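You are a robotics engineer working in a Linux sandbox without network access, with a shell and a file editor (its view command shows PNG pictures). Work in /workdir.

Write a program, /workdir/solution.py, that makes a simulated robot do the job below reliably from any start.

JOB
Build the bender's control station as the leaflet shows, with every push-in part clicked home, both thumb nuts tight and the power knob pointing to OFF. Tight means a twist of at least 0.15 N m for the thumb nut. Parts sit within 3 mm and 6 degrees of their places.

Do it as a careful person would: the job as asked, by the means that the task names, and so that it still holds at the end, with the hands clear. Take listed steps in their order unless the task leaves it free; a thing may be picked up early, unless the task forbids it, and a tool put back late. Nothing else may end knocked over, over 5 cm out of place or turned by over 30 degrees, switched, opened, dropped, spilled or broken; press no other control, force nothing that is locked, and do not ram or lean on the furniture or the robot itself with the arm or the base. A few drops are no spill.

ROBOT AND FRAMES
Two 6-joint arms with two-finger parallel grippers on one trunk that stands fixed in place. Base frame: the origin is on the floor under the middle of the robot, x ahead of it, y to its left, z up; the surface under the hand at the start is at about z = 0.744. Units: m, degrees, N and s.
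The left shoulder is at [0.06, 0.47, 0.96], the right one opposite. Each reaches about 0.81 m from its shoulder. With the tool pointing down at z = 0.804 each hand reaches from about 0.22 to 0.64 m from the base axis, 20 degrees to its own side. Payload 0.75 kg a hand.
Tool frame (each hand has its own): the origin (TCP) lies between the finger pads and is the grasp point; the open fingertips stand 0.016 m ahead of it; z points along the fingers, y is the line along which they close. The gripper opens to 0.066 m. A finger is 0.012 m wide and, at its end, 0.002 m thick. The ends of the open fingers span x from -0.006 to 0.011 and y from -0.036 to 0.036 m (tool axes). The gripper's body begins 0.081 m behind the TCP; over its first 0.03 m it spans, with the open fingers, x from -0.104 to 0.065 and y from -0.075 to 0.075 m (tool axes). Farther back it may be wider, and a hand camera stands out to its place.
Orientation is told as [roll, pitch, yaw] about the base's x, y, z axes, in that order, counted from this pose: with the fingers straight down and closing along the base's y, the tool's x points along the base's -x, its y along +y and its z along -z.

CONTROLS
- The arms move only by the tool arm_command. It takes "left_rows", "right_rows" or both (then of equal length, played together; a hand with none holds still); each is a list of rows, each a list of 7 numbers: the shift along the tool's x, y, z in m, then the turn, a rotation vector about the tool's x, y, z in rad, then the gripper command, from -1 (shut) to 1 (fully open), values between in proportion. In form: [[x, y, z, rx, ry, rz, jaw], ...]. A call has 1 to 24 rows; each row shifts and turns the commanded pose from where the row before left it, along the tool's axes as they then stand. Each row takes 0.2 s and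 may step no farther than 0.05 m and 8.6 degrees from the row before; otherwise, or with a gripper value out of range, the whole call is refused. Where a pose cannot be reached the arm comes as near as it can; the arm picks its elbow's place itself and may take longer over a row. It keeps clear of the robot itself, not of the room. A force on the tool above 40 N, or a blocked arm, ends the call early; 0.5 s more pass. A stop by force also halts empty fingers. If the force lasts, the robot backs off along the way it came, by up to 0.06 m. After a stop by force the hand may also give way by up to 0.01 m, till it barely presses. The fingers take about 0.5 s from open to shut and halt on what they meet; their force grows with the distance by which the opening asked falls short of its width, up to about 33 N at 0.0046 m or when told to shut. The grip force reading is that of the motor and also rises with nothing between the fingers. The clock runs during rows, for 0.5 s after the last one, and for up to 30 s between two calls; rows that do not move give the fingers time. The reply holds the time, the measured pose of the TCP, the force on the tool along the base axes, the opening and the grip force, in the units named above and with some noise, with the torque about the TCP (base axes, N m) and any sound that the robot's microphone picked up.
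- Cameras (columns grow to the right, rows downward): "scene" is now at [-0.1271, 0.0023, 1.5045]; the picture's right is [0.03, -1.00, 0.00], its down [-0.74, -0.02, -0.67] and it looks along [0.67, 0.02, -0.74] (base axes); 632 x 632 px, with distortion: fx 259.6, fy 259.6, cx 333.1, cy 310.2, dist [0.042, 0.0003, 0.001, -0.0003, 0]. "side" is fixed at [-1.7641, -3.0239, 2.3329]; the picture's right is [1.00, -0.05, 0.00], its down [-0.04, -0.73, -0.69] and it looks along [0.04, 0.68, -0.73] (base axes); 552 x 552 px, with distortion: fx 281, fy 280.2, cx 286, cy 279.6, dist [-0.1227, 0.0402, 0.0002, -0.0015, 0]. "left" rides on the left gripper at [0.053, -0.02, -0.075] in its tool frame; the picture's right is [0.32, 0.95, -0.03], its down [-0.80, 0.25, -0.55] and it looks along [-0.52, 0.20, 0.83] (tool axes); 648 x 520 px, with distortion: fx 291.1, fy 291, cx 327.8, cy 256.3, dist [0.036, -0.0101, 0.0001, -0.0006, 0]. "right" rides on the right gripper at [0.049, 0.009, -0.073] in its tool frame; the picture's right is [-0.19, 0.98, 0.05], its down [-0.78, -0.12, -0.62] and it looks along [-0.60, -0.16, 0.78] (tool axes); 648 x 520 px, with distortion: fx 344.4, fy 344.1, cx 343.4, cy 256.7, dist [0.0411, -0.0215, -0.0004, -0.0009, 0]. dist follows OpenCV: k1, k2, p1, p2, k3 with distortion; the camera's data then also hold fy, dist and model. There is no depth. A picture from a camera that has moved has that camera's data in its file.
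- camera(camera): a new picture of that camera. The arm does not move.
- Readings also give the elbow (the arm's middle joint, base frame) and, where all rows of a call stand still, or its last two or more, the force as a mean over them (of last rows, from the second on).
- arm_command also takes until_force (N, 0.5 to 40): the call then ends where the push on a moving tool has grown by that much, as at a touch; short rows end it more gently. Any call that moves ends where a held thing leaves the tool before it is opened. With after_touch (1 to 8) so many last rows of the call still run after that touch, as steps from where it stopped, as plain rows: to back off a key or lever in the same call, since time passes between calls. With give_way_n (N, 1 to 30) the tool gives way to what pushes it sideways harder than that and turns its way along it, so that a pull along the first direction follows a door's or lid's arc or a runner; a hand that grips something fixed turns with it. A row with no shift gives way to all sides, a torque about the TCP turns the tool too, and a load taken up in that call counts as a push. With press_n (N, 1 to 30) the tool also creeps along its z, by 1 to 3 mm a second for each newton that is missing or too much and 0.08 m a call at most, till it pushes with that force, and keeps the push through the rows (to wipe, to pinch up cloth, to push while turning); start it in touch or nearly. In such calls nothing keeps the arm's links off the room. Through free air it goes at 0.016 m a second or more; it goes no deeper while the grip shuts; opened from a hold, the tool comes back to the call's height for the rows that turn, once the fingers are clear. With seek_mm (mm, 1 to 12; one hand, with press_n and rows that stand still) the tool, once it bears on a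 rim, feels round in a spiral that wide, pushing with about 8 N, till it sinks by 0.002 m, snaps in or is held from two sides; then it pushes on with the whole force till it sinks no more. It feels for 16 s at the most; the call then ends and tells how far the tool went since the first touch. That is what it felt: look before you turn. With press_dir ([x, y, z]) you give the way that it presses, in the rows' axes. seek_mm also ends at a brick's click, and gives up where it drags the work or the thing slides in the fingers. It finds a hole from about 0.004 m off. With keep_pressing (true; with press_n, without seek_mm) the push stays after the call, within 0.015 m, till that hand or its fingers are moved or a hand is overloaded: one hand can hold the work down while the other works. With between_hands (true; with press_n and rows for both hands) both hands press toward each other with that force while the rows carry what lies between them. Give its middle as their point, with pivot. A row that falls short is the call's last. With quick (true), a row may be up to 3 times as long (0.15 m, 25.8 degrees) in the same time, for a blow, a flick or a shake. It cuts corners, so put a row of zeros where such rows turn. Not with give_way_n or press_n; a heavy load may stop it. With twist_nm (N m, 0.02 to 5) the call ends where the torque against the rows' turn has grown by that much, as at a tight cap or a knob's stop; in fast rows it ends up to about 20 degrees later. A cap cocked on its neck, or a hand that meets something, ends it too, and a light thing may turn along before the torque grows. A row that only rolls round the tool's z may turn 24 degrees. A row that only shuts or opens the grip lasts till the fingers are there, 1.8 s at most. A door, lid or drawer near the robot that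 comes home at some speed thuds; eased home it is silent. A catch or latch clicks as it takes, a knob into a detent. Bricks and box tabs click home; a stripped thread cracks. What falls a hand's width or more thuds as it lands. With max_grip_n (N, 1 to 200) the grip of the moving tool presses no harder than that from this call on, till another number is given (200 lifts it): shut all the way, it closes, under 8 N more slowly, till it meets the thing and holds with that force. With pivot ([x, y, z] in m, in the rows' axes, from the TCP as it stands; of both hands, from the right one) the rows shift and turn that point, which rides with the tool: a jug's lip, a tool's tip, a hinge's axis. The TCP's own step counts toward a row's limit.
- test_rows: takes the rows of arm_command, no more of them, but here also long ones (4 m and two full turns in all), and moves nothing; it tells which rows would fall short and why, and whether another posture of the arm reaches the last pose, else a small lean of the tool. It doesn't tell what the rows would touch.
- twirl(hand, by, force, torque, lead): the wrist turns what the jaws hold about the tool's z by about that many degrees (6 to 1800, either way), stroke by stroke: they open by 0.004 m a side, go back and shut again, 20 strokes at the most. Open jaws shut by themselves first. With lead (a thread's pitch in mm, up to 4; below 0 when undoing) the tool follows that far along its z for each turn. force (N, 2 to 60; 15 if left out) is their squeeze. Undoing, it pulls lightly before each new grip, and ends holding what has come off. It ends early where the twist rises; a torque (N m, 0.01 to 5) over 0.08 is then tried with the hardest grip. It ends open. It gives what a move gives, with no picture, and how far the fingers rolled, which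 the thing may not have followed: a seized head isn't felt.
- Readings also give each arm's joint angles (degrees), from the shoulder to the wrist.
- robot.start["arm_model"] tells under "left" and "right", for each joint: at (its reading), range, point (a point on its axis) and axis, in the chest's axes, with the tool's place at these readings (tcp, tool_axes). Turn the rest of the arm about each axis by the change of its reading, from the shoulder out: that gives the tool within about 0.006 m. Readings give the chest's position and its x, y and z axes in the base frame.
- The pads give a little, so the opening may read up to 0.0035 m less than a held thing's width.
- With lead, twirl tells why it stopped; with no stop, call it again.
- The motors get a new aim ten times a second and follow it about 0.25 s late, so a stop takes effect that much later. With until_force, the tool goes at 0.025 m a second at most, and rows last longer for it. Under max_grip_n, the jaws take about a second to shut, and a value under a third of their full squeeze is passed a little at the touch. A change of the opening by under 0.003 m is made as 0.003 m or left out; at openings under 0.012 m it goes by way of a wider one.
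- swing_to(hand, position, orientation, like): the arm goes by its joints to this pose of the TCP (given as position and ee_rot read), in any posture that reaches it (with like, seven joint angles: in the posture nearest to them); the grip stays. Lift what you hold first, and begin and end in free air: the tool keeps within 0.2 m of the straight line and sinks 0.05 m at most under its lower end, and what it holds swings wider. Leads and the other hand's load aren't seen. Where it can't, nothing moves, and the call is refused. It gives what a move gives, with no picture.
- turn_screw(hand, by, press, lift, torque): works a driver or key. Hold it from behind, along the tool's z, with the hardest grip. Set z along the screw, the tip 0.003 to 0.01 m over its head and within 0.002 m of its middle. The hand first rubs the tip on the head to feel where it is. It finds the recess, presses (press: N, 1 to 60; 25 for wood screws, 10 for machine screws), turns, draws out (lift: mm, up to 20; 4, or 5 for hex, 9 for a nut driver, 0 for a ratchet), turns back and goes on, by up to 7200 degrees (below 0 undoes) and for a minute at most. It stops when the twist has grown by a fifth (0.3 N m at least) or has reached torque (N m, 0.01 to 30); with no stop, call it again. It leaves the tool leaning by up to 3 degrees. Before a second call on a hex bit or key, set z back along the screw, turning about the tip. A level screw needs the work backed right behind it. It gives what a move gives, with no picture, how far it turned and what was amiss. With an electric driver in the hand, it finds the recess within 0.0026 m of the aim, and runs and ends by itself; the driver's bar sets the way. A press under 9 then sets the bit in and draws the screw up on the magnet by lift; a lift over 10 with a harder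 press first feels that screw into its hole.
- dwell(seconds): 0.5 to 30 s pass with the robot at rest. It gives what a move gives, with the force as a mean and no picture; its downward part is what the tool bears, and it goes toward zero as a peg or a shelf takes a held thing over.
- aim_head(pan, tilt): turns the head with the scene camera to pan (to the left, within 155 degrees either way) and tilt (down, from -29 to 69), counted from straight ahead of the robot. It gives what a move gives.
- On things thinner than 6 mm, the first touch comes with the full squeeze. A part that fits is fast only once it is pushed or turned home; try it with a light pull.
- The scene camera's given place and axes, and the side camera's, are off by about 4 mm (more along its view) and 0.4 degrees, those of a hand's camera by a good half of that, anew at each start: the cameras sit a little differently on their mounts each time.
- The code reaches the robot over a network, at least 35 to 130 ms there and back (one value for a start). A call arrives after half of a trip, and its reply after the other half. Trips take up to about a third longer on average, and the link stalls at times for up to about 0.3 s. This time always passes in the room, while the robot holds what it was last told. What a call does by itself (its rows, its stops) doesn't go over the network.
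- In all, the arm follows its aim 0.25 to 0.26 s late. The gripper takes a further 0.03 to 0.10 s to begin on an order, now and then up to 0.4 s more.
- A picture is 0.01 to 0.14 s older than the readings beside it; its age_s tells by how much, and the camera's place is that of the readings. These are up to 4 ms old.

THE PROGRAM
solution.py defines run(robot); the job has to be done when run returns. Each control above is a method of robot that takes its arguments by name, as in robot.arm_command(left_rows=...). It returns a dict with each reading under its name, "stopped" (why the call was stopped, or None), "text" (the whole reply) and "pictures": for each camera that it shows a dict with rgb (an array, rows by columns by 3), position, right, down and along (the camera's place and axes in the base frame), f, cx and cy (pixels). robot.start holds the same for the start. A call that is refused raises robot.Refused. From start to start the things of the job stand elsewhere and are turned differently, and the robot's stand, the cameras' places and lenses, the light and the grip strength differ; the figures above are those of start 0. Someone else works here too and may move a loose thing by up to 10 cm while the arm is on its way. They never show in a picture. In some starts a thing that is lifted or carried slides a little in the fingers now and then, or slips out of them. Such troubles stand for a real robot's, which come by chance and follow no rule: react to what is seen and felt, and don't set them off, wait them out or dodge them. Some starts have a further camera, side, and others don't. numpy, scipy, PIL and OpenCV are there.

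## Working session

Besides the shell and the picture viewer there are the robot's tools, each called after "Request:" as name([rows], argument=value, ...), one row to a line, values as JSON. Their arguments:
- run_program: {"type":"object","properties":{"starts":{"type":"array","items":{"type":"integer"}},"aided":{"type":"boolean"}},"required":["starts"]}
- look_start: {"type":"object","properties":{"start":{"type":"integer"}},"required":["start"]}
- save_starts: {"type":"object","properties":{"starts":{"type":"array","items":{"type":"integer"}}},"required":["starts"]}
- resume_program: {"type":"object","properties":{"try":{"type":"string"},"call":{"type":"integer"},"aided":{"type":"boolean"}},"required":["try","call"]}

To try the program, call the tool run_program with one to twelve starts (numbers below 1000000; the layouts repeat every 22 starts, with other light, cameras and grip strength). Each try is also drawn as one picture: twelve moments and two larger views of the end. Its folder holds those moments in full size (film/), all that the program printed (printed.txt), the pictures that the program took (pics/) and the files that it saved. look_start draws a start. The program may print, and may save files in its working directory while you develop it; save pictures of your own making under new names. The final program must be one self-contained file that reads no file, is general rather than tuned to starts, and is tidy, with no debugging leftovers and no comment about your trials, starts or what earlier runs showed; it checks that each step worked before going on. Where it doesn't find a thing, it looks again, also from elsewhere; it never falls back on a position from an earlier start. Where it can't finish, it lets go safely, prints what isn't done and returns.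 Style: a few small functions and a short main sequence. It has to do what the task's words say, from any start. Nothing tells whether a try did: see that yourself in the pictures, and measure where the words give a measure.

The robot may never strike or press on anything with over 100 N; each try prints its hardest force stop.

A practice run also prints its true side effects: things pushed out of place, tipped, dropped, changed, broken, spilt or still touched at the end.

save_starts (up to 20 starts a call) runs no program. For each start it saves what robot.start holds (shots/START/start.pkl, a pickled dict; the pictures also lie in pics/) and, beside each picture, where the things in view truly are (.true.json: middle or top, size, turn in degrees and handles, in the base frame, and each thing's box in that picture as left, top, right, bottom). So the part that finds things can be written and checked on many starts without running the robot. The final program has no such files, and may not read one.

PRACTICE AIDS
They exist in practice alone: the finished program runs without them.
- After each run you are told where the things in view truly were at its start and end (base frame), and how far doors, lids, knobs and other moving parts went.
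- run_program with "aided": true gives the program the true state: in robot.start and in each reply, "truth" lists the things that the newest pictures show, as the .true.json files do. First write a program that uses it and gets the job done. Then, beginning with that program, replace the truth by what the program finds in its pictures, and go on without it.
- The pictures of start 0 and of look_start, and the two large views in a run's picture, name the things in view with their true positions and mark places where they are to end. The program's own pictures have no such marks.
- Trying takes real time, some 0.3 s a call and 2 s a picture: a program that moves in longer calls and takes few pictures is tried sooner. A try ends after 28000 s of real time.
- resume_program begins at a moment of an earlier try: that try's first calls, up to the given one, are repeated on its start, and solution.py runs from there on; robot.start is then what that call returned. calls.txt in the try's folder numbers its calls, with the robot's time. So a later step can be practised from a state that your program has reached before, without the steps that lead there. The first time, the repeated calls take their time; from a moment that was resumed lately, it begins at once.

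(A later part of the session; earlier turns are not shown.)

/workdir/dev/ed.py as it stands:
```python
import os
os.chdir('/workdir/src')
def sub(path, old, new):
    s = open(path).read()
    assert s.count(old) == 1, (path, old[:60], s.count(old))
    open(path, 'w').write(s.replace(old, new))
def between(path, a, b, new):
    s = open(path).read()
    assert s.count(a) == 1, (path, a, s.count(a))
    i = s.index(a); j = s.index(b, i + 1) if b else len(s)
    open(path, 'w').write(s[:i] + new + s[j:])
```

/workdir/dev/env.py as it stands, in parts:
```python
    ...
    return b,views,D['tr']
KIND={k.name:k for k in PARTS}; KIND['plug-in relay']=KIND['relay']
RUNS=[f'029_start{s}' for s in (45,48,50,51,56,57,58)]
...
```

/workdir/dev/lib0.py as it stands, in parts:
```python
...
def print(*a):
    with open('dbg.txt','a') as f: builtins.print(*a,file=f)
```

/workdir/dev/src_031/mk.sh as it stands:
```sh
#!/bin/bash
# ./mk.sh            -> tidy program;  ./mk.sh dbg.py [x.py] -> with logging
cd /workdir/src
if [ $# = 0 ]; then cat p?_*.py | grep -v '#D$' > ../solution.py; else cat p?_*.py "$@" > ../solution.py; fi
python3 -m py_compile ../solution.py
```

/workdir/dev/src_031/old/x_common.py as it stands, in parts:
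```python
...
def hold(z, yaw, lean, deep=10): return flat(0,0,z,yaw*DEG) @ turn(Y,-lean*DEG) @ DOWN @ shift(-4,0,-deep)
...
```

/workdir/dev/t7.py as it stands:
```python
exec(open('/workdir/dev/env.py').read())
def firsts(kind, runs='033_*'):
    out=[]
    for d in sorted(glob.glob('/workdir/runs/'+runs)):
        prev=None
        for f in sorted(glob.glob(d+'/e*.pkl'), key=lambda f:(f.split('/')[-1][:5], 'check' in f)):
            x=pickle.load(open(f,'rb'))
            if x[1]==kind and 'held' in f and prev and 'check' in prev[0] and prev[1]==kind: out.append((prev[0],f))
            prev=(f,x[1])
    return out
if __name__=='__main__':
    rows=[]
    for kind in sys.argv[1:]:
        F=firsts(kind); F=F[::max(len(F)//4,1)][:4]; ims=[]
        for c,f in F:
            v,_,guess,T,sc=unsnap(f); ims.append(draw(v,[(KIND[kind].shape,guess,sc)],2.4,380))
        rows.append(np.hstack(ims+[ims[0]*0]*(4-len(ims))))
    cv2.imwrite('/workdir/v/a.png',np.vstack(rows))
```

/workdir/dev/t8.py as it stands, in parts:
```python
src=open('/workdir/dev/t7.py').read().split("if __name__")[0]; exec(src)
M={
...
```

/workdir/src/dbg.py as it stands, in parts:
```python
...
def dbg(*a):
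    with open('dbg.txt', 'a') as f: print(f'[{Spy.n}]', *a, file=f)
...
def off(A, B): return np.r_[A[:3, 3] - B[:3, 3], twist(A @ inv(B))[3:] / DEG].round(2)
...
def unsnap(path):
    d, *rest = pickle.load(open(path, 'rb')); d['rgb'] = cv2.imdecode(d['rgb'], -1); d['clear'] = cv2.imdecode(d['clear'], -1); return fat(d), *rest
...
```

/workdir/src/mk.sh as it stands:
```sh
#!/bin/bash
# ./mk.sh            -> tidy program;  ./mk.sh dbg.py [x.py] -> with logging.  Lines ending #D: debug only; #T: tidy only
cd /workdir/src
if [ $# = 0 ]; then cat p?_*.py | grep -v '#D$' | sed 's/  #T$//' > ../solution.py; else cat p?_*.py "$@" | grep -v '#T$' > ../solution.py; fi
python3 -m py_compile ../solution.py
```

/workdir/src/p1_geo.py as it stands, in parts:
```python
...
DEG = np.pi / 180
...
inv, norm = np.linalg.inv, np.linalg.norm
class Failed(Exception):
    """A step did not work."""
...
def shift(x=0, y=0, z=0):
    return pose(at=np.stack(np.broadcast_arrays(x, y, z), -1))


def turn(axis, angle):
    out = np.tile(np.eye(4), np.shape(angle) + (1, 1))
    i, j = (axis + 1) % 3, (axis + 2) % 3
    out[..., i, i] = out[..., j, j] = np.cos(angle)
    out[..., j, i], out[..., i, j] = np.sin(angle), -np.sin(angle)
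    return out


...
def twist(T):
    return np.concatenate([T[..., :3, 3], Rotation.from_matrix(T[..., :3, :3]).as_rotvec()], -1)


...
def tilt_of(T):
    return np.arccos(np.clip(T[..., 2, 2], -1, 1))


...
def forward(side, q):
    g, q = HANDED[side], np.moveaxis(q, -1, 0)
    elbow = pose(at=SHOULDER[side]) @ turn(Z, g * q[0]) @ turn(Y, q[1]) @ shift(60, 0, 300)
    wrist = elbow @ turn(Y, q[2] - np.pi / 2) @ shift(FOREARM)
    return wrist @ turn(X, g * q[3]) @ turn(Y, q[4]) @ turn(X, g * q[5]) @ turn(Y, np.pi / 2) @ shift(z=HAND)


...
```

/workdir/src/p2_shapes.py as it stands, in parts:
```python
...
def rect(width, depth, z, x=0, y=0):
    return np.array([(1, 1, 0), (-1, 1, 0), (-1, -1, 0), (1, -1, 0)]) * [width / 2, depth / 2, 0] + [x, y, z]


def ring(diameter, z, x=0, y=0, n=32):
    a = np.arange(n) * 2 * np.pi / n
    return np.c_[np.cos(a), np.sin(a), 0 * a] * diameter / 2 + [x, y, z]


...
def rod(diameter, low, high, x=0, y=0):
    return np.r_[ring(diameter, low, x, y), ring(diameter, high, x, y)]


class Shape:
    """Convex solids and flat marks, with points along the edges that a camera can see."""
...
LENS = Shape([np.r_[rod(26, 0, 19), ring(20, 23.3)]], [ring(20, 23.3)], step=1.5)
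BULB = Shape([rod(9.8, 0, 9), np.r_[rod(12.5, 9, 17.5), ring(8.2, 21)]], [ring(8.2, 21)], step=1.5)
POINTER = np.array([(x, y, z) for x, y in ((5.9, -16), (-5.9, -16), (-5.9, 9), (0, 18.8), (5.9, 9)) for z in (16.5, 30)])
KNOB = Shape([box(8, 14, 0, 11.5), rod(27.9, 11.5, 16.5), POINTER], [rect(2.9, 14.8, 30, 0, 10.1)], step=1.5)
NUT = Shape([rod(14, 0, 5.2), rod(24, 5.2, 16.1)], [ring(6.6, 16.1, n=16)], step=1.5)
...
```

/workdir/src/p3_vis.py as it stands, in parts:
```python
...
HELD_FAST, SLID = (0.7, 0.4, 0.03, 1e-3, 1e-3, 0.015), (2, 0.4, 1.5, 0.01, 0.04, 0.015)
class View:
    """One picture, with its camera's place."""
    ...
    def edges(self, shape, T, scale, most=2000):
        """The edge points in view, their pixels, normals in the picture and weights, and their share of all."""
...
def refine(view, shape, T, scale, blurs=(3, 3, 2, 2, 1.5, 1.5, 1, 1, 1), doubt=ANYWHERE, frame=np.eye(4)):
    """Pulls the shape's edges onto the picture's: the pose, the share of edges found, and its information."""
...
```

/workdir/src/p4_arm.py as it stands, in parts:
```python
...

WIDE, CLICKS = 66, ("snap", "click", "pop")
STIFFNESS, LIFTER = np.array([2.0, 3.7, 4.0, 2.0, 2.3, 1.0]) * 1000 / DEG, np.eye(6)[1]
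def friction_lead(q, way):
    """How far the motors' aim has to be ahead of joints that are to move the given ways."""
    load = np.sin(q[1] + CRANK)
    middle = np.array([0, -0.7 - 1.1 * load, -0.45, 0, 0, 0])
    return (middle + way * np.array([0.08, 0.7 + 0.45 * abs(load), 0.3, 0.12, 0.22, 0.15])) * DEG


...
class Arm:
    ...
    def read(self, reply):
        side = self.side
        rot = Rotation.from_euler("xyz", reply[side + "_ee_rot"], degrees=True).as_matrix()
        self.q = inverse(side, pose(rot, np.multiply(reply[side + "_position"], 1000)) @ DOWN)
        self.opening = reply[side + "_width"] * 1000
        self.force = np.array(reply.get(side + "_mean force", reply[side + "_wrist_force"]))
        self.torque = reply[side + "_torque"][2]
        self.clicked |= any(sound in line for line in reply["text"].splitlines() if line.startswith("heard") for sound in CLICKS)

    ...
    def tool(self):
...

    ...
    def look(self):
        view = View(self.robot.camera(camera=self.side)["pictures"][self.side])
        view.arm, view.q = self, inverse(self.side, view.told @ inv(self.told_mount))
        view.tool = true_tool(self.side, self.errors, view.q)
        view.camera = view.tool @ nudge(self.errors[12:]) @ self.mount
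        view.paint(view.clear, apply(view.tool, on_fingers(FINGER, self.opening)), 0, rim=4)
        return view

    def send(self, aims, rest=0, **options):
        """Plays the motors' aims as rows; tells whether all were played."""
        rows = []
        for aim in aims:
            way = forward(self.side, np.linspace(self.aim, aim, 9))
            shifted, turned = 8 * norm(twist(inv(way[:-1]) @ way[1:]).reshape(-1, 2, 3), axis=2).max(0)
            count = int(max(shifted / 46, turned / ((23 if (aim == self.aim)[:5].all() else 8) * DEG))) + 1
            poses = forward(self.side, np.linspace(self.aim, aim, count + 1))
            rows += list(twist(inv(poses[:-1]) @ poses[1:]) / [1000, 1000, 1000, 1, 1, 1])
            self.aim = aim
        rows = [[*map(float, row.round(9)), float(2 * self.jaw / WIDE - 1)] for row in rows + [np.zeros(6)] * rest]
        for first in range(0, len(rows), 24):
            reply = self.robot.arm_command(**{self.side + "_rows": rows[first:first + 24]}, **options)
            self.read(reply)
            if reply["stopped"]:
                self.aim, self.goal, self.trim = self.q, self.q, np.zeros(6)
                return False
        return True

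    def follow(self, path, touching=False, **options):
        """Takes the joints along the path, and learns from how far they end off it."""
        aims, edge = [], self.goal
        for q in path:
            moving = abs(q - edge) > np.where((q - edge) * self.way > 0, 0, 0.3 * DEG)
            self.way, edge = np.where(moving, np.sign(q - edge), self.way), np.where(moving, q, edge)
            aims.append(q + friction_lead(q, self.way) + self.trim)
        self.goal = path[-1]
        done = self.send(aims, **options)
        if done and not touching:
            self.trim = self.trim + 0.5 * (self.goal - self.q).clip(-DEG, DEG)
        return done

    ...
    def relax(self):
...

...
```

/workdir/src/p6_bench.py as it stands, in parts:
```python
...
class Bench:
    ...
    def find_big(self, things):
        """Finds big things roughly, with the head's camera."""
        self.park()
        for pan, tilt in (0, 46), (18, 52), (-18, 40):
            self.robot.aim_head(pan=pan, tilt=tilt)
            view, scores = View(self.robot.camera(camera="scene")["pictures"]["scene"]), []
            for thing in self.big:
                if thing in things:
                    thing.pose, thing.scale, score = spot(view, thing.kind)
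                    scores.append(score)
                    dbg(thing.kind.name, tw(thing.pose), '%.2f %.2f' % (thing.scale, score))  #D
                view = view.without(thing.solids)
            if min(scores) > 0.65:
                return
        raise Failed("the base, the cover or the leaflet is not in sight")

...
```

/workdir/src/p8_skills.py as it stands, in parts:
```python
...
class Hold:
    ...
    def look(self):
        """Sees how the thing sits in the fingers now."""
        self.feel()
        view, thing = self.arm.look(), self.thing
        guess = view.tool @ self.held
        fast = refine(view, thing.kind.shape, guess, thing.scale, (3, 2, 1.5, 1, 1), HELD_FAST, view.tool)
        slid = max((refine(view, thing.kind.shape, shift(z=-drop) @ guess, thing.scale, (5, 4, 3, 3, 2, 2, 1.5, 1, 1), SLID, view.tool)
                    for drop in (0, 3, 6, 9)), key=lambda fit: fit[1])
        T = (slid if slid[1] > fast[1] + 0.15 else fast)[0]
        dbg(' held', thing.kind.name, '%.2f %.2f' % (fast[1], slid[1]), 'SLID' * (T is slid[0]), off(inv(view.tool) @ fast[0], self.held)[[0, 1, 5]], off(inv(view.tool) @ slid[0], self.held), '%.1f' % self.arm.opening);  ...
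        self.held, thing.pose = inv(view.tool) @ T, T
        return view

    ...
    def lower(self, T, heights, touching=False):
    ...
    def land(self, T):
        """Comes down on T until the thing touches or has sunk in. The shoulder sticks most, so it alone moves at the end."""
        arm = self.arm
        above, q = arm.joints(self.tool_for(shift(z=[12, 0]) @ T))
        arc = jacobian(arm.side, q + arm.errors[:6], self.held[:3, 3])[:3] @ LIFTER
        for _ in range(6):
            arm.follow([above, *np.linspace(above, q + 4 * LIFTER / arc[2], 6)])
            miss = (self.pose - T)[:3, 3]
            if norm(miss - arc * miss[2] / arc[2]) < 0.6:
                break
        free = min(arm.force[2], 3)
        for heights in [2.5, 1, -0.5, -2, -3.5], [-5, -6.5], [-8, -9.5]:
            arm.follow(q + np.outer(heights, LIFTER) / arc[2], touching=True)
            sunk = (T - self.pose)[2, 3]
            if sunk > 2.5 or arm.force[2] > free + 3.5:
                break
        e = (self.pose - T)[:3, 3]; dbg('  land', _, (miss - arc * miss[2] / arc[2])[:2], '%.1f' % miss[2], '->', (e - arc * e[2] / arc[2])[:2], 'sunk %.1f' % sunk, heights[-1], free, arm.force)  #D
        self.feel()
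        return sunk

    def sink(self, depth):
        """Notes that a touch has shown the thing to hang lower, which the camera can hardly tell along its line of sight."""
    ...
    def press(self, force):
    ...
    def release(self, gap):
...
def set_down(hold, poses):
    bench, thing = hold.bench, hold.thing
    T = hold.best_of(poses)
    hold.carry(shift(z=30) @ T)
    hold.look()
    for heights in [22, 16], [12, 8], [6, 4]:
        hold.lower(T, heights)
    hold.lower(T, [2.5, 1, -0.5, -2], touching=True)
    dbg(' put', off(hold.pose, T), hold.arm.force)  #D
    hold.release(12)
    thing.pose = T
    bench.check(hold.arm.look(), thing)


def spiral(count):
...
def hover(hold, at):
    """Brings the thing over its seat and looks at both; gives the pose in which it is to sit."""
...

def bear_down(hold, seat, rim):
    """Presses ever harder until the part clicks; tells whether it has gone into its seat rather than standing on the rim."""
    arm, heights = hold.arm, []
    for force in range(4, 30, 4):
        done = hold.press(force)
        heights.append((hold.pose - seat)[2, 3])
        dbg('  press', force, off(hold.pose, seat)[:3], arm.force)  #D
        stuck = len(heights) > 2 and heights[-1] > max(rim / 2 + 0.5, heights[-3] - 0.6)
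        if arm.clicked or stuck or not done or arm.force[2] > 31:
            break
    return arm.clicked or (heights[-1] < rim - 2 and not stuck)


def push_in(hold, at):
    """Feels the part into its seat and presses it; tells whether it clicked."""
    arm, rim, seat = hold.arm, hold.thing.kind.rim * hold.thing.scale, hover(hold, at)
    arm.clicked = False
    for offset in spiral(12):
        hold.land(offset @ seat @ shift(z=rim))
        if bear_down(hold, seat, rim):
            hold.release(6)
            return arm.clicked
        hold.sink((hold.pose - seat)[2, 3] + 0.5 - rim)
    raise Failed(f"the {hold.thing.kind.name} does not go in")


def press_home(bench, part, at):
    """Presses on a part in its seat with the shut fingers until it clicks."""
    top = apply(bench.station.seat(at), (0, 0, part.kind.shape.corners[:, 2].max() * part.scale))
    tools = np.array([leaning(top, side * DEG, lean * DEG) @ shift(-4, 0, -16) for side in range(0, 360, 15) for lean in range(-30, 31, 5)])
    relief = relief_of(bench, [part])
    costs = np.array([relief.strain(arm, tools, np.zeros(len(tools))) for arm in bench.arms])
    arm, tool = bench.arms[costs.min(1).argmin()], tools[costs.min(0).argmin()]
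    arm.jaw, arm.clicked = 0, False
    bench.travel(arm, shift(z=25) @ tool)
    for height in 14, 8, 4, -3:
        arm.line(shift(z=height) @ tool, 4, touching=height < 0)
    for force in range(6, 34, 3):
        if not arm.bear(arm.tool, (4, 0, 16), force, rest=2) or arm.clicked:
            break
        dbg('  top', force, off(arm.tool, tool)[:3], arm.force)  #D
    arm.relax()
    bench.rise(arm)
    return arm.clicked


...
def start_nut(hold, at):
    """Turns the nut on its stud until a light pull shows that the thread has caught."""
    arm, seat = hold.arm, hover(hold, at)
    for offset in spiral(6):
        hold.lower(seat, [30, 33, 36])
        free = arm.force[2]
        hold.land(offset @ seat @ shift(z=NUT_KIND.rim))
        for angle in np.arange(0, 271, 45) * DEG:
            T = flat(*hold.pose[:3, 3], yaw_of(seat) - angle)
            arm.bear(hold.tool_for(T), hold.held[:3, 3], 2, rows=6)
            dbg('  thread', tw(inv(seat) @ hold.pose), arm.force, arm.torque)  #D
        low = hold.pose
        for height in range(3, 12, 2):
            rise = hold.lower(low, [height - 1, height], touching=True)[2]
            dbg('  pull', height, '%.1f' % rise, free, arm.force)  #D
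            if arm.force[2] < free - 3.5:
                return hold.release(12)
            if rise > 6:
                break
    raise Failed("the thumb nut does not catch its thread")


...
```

View /workdir/v/a.png

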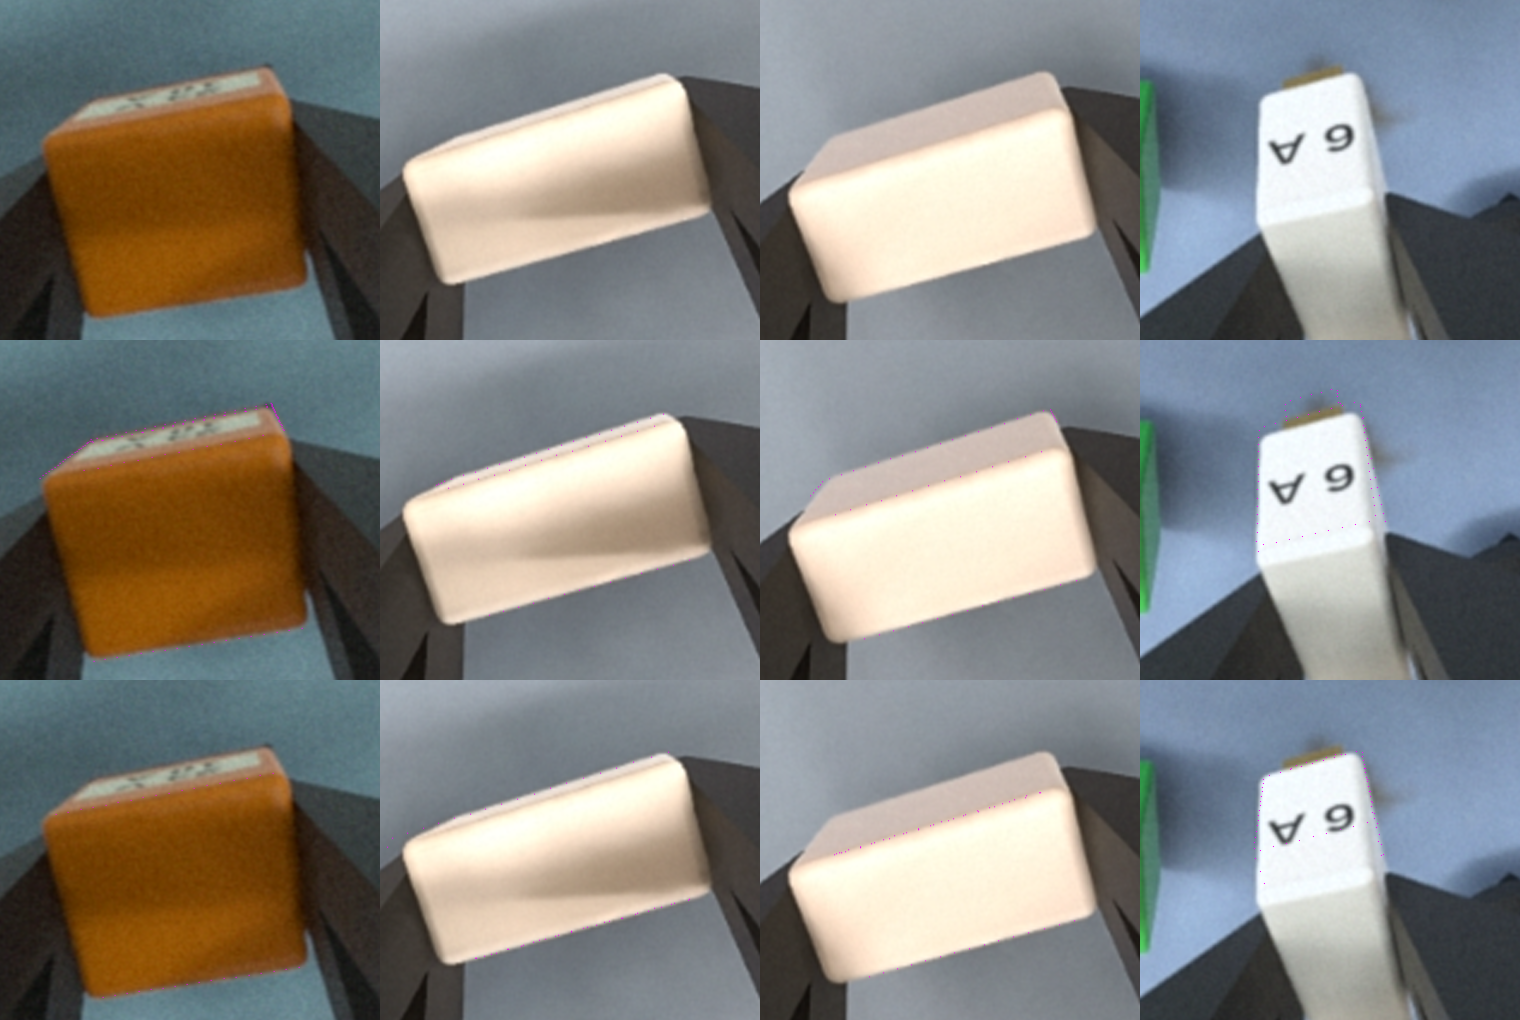

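```bash
cd /workdir/dev; cat > t11.py <<'E'
src=open('/workdir/dev/t7.py').read().split("if __name")[0]; exec(src)
for k in KIND:
    if k=='plug-in relay': continue
    for c,f in firsts(k):
        v,_,guess,_,sc=unsnap(f); sh=KIND[k].shape
        a=refine(v,sh,guess,sc,(3,2,1.5,1,1),HELD_FAST,v.tool); L=v.edges(sh,a[0],sc)[3].sum()
        pads=v.tool@shift(4,0,10)
        gain=lambda x:(x[1]-.35)*v.edges(sh,x[0],sc)[3].sum()/L-(a[1]-.35)
        b=max((refine(v,sh,shift(z=-d)@pads@turn(Y,p*DEG)@inv(pads)@guess,sc,(5,4,3,3,2,2,1.5,1,1),(2,.4,1.5,.01,.04,.015),v.tool) for d in (-4,0,4,8) for p in (-12,0,12)),key=gain)
        print(f.split('/')[-2][-2:],f.split('/')[-1][1:5],k[:8],'%.2f %.2f'%(a[1],gain(b)),'SLID'*int(gain(b)>.15),off(inv(v.tool)@b[0],inv(v.tool)@guess)[[0,2,4]].round(1))
E
python3 t11.py | paste - - - | sed 's/  */ /g'
```

```text
67 0291 relay 0.61 0.12 [ 1.1 -1.7 2.6]	67 0320 relay 0.47 0.32 SLID [-1.5 -2. -2.4]	67 0345 relay 0.76 0.04 [0.3 0.2 1.4]
68 0279 relay 0.74 0.06 [-0.2 0.2 0.5]	68 0313 relay 0.51 0.33 SLID [ 0.1 4.4 -0.1]	69 0298 relay 0.78 0.08 [-0.6 0.8 -0.2]
69 0327 relay 0.79 0.01 [ 0.3 0.5 -0.1]	70 0275 relay 0.92 0.71 SLID [-4.9 -0.2 -6.8]	70 0311 relay 0.80 0.02 [ 1.2 -0. 0.8]
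70 0341 relay 0.83 0.05 [0.9 1.4 2.6]	70 0469 relay 0.71 0.03 [-0.3 0.3 -0.4]	70 0520 relay 0.75 -0.04 [ 0. 0. -0.6]
71 0280 relay 0.74 0.05 [ 0. 0.2 -0.4]	71 0312 relay 0.71 0.14 [ 0.1 1.2 -0.4]	73 0245 relay 0.73 0.02 [-0.1 -0.5 -0.7]
73 0273 relay 0.77 0.04 [-0.3 0.3 -0. ]	67 0234 fuse car 0.67 0.05 [-0.2 -0.2 -0.7]	67 0377 fuse car 0.72 0.04 [-0.2 -1.6 -2.5]
67 0407 fuse car 0.40 0.20 SLID [ -5.2 -1. -13.6]	67 0506 fuse car 0.56 0.28 SLID [ 7.9 2.5 13.4]	67 0537 fuse car 0.64 0.07 [ 0.2 -1.1 -1.7]
68 0194 fuse car 0.61 0.12 [-0.8 0.4 -0.9]	68 0350 fuse car 0.75 0.03 [ 0.1 -0. -0.6]	68 0384 fuse car 0.67 0.09 [-0.3 -0.2 -1.1]
68 0413 fuse car 0.58 0.18 SLID [-1.1 -0.2 -1.7]	69 0359 fuse car 0.67 0.18 SLID [-0.4 4.6 3.8]	69 0390 fuse car 0.80 0.07 [0.6 1.3 0.5]
69 0418 fuse car 0.74 0.18 SLID [0.4 2.3 1.1]	70 0550 fuse car 0.71 0.11 [-0.3 0. -0.9]	70 0580 fuse car 0.63 0.14 [-0.5 0.6 -0.7]
70 0611 fuse car 0.91 0.07 [ -6.5 -2.3 -12.7]	71 0197 fuse car 0.74 0.10 [-1.2 0.4 -0.8]	71 0344 fuse car 0.66 0.11 [-0.3 -0.6 -1.4]
71 0374 fuse car 0.63 0.11 [-0.8 -0.4 -1.2]	71 0405 fuse car 0.64 0.07 [-1.3 1.5 2.8]	73 0305 fuse car 0.68 0.05 [ 0.2 -2. -1.6]
73 0337 fuse car 0.63 0.02 [ 0. -1.5 -1.2]	73 0371 fuse car 0.67 0.07 [-0.7 -1. -1.4]	67 0569 green co 0.60 0.15 SLID [-0.1 -1.6 1.4]
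67 0600 green co 0.74 0.08 [ 0.7 1. -0.4]	68 0447 green co 0.78 0.02 [-0.2 0.6 0.1]	68 0483 green co 0.56 0.06 [ 1.5 -0.6 -0.2]
69 0242 green co 0.76 0.02 [ 0.5 0.6 -0.1]	69 0454 green co 0.60 0.05 [0.1 0.9 0.2]	69 0482 green co 0.65 0.03 [ 0.4 0.6 -0.2]
70 0187 green co 0.69 0.05 [-0.5 1. 0.2]	70 0647 green co 0.72 -0.00 [-0.1 -0.1 0. ]	70 0678 green co 0.76 0.03 [-0.4 0. -0.6]
71 0447 green co 0.72 0.02 [-0.9 0.4 -0.3]	71 0479 green co 0.65 0.25 SLID [ 0.5 -2.5 -2.3]	71 0504 green co 0.76 0.00 [-0.2 0.1 -0.1]
73 0405 green co 0.63 0.01 [-0.4 -0.6 -0.2]	73 0441 green co 0.58 0.06 [-3.9 -1.3 -9. ]	67 0209 red cont 0.80 0.02 [-0.5 0.4 -0.5]
67 0630 red cont 0.79 0.01 [-0.9 -0.2 -0.3]	68 0514 red cont 0.75 0.03 [-0.1 0.9 0.4]	69 0512 red cont 0.78 0.03 [-0.2 0.8 0.5]
70 0214 red cont 0.62 0.05 [-0.2 0.6 1.6]	70 0715 red cont 0.70 0.09 [-1. 0.7 -0.8]	71 0534 red cont 0.59 0.14 [-1.9 1.2 -1.1]
73 0479 red cont 0.69 0.01 [-1.3 -0.6 -0.7]	67 0707 thumb nu 0.62 0.01 [ 0.4 -1.2 0.4]	67 0845 thumb nu 0.72 0.02 [-0.8 0.7 -0.6]
67 0873 thumb nu 0.61 0.02 [0.9 0.7 0.1]	67 0900 thumb nu 0.67 0.02 [0.4 0.5 0.1]	68 0219 thumb nu 0.55 0.01 [ 0.1 -0.3 -0.1]
68 0590 thumb nu 0.59 0.00 [ 0.3 -0.3 0.1]	69 0604 thumb nu 0.62 -0.00 [-0.5 0.2 0.3]	69 0699 thumb nu 0.67 0.01 [-0.6 0.4 -0. ]
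69 0725 thumb nu 0.62 0.05 [-0.2 1.4 0.2]	69 0753 thumb nu 0.61 0.00 [ 0.2 0.3 -0.1]	70 0791 thumb nu 0.64 0.01 [0.1 0.4 0.3]
70 0885 thumb nu 0.75 0.01 [-0.4 0.7 -0.6]	70 0914 thumb nu 0.70 0.01 [-0.4 0.3 0.3]	70 0940 thumb nu 0.67 0.01 [-0.6 0.3 -0.4]
71 0225 thumb nu 0.68 -0.00 [-0.1 0.3 -0.1]	71 0652 thumb nu 0.67 0.00 [ 0.3 -0.3 0.1]	73 0188 thumb nu 0.72 0.02 [-0.4 0.9 0.1]
73 0558 thumb nu 0.72 0.00 [0.4 0.2 0.3]	69 0855 pilot bu 0.56 0.16 SLID [ 1.9 -3.2 -2. ]	69 0218 lamp len 0.80 0.03 [0.1 0.6 0.8]
69 0882 lamp len 0.78 0.08 [0.7 0.7 0.6]	69 0912 power kn 0.69 0.13 [0.5 2. 0.4]	69 0943 green bu 0.68 0.03 [0. 0.3 1. ]
69 0971 black bu 0.67 0.10 [0.6 0.3 1.7]	67 0184 stop but 0.85 0.04 [-1.5 0.6 -0.9]	69 1001 stop but 0.85 0.03 [ 0.6 0.4 -0.1]
```

```bash
cd /workdir/dev; cat > e1.py <<'E'
from ed import *
between('p4_arm.py','    def send(self, aims','    def follow(self','''    def send(self, aims, rest=0, **options):
        """Plays the motors' aims as rows; tells whether all were played."""
        rows, last, short = [], self.aim, False
        for aim in aims:
            way = forward(self.side, np.linspace(last, aim, 9))
            shifted, turned = 8 * norm(twist(inv(way[:-1]) @ way[1:]).reshape(-1, 2, 3), axis=2).max(0)
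            count = int(max(shifted / 46, turned / ((23 if (aim == last)[:5].all() else 8) * DEG))) + 1
            poses, last = forward(self.side, np.linspace(last, aim, count + 1)), aim
            rows += list(twist(inv(poses[:-1]) @ poses[1:]) / [1000, 1000, 1000, 1, 1, 1])
        rows = [[*map(float, row.round(9)), float(2 * self.jaw / WIDE - 1)] for row in rows + [np.zeros(6)] * rest]
        for first in range(0, len(rows), 24):
            reply = self.robot.arm_command(**{self.side + "_rows": rows[first:first + 24]}, **options)
            self.read(reply)
            short |= "out of reach" in reply["text"]
            if reply["stopped"]:
                self.aim, self.goal, self.trim = self.q, self.q, np.zeros(6)
                return False
        self.aim = last
        if short:
            self.aim, self.goal = self.q + friction_lead(self.q, self.way) + self.trim, self.q
        return True

''')
sub('p4_arm.py','if done and not touching:','if done and not touching and self.force[2] < TOUCH:')
sub('p4_arm.py','WIDE, CLICKS = 66, (','WIDE, TOUCH, CLICKS = 66, 7, (')
sub('p4_arm.py','''        self.clicked |= any(''','''        self.listen(reply)

    def listen(self, reply):
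        self.clicked |= any(''')
sub('p4_arm.py','''        view = View(self.robot.camera(camera=self.side)["pictures"][self.side])
''','''        reply = self.robot.camera(camera=self.side)
        self.listen(reply)
        view = View(reply["pictures"][self.side])
''')
sub('p8_skills.py','for drop in (0, 3, 6, 9))','for drop in (-3, 0, 3, 6, 9))')
sub('p8_skills.py','''            miss = (self.pose - T)[:3, 3]
            if norm(miss''','''            miss = (self.pose - T)[:3, 3]
            if arm.force[2] > TOUCH:
                dbg('  land early', _, miss, arm.force)  #D
                return -miss[2]
            if norm(miss''')
between('p8_skills.py','def bear_down(','def press_home(','''def bear_down(hold, seat, rim):
    """Presses ever harder until the part clicks or turns out to stand on the rim."""
    arm, heights = hold.arm, []
    for force in range(4, 34, 4):
        done = hold.press(force)
        heights.append((hold.pose - seat)[2, 3])
        dbg('  press', force, off(hold.pose, seat)[:3], arm.force)  #D
        if arm.clicked or not done or arm.force[2] > 31 or (force >= 16 and heights[-1] > max(rim - 1.3, heights[-3] - 0.6)):
            break


def push_in(hold, at):
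    """Feels the part into its seat and presses it; tells whether it clicked."""
    arm, rim = hold.arm, hold.thing.kind.rim * hold.thing.scale
    for offset in spiral(4):
        seat, arm.clicked = hover(hold, at), False
        if hold.land(offset @ seat @ shift(z=rim)) > -2.5:
            bear_down(hold, seat, rim)
        if not arm.clicked:
            arm.relax()
            hold.look()
        if arm.clicked or ((hold.pose - seat)[2, 3] < rim - 2 and tilt_of(hold.pose) < 5 * DEG):
            hold.release(6)
            return arm.clicked
        hold.sink((hold.pose - seat)[2, 3] + 0.5 - rim)
    raise Failed(f"the {hold.thing.kind.name} does not go in")


''')
between('p8_skills.py','        low = hold.pose\n','    raise Failed("the thumb nut does not catch','''        low = hold.pose
        for height in range(4, 21, 2):
            rise = hold.lower(low, [height - 1, height], touching=True)[2]
            held_back = arm.force[2] < free - 2.5
            dbg('  pull', height, '%.1f' % rise, free, arm.force)  #D
            if held_back or rise > 4:
                break
        if held_back or rise <= 4:
            return hold.release(12)
''')
E
python3 e1.py; python3 t8.py bulb knob; grep -h " put " ../runs/033_*/dbg.txt | cut -c1-100 | head -40
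```

```text
mean [ 0.68  0.56  0.72  0.8   0.25  1.67  0.42 -2.51  0.38 -1.63 -0.01] 
  sd [0. 0. 0. 0. 0. 0. 0. 0. 0. 0. 0.]
bulb 1 [ 9.   8.8 12.5 18.3  8.6 21. ]
mean [ 0.75  0.7   0.72  0.91  0.16  1.24  0.18 -0.36  0.09  0.51  0.  ] 
  sd [0. 0. 0. 0. 0. 0. 0. 0. 0. 0. 0.]
mean [ 0.76  0.69  0.82  0.93  0.29  0.54 -0.02  1.95  0.36  0.35 -0.15] 
  sd [0. 0. 0. 0. 0. 0. 0. 0. 0. 0. 0.]
knob 1 [ 11.5  27.9  16.7   6.1 -15.5   8.8  18.8  29.4   2.6  15.2  10.1]
mean [ 0.8   0.84  0.84  1.    0.21  1.05  0.11  0.39  0.32  0.48 -0.15] 
  sd [0. 0. 0. 0. 0. 0. 0. 0. 0. 0. 0.]
[192]  put [-0.17  0.31  0.05  0.   -0.    0.11] [-1.6 -0.2  2.1]
[217]  put [ 0.1  -0.19 -1.73  0.07 -0.12 -0.06] [1.3 0.9 1. ]
[243]  put [ 0.14 -0.12 -1.28  0.14  0.09  0.11] [-0.8  0.   7.8]
[329]  put [-0.91  1.06 -0.6   0.25  0.4  -0.03] [-6.9 -3.3  4.6]
[517]  put [-0.57  0.28  0.55  0.15  0.16 -0.18] [-6.4 -1.   7.6]
[855]  put [ 0.56 -1.21 -0.76 -0.37 -0.24  0.  ] [-0.9  1.8  1.4]
[884]  put [-0.95 -0.55  0.69 -0.08 -0.1  -0.09] [-4.8 -4.8 10.4]
[945]  put [21.14  3.02  0.78  0.24 -1.89 -0.06] [-0.7 -0.6  0.1]
[202]  put [ 0.05 -0.81 -0.11 -0.04 -0.17  0.11] [-0.9 -2.1  5.1]
[227]  put [ 0.15 -0.37  0.05  0.04  0.06 -0.06] [-0.5  0.4  8.6]
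[630]  put [ 0.3  -0.38  1.22 -0.13 -0.07 -0.08] [-4.4  2.   8.1]
[226]  put [-1.31 -1.25 -2.14 -0.08  0.45  0.3 ] [-3.2 -1.6  4.7]
[250]  put [ 0.07  0.19  0.58  0.29 -0.07  0.16] [-0.2 -1.3  9. ]
[708]  put [ 0.06  0.6  -0.01  0.22  0.07 -0.04] [-6.3  7.2  4.7]
[734]  put [-1.36 -1.05 -2.21 -0.38  0.29  0.31] [-3.5 -3.3  2.8]
[196]  put [ 0.21  0.35 -0.28  0.29 -0.04  0.18] [ 0.  -0.1  5.8]
[222]  put [ 0.05 -0.07 -2.19 -0.06 -0.12  0.35] [0.1 0.5 1.4]
[322]  put [-0.18  0.52  0.12  0.01 -0.13  0.04] [-2.3  1.3  2.7]
[452]  put [ 0.33  1.38 -2.03  0.18  0.1   0.13] [-1.3  2.2  3.7]
[485]  put [ 0.35  0.56 -2.03 -0.12  0.    0.15] [-0.4  0.9  3.6]
[894]  put [ 0.49  0.68 -0.15 -0.05 -0.21  0.05] [-5.2  6.4  6.1]
[923]  put [ 0.41 -1.21  0.02 -0.2  -0.04 -0.02] [-2.4 -1.8  5. ]
[986]  put [45.95  2.44  5.4  -0.07 -4.66  0.72] [1.8 0.5 0.9]
[205]  put [ 0.32  0.7  -0.24  0.3  -0.17  0.42] [ 0.3 -1.1  8. ]
[233]  put [-1.78  2.04  0.22  0.12  0.35 -0.02] [-3.3  4.   9.6]
[487]  put [-1.28  0.51  0.82 -0.14 -0.03  0.13] [-4.4 -1.2  7.9]
[696]  put [ 0.55  0.33  0.31 -0.26 -0.51  0.18] [-6.5  4.1  6.8]
[196]  put [ 1.12 -0.76  0.08 -0.33 -0.36 -0.02] [-0.4  0.8  6.5]
```

```bash
cd /workdir/dev; cat > e1.py <<'E'
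from ed import *
sub('p8_skills.py','''    hold.lower(T, [2.5, 1, -0.5, -2], touching=True)
''','''    for height in range(1, -12, -3):
        hold.lower(T, [height + 1.5, height], touching=True)
        if hold.arm.force[2] > 4.5:
            break
''')
sub('p2_shapes.py','BULB = Shape([rod(9.8, 0, 9), np.r_[rod(12.5, 9, 17.5), ring(8.2, 21)]], [ring(8.2, 21)], step=1.5)','BULB = Shape([rod(9.4, 0, 9), np.r_[rod(12.5, 9, 18.2), ring(8.5, 21)]], [ring(8.5, 21)], step=1.5)')
sub('p2_shapes.py','((5.9, -16), (-5.9, -16), (-5.9, 9), (0, 18.8), (5.9, 9)) for z in (16.5, 30)','((6, -15.6), (-6, -15.6), (-6, 8.8), (0, 18.8), (6, 8.8)) for z in (16.5, 29.4)')
sub('p2_shapes.py','[rect(2.9, 14.8, 30, 0, 10.1)]','[rect(2.7, 15, 29.4, 0, 10.1)]')
E
python3 e1.py; cd ../src; ./mk.sh dbg.py; df -h /workdir | tail -1; du -sh ../runs
```

```text
/dev/vda        252G  5.5G   76G   7% /
3.8G	../runs
```

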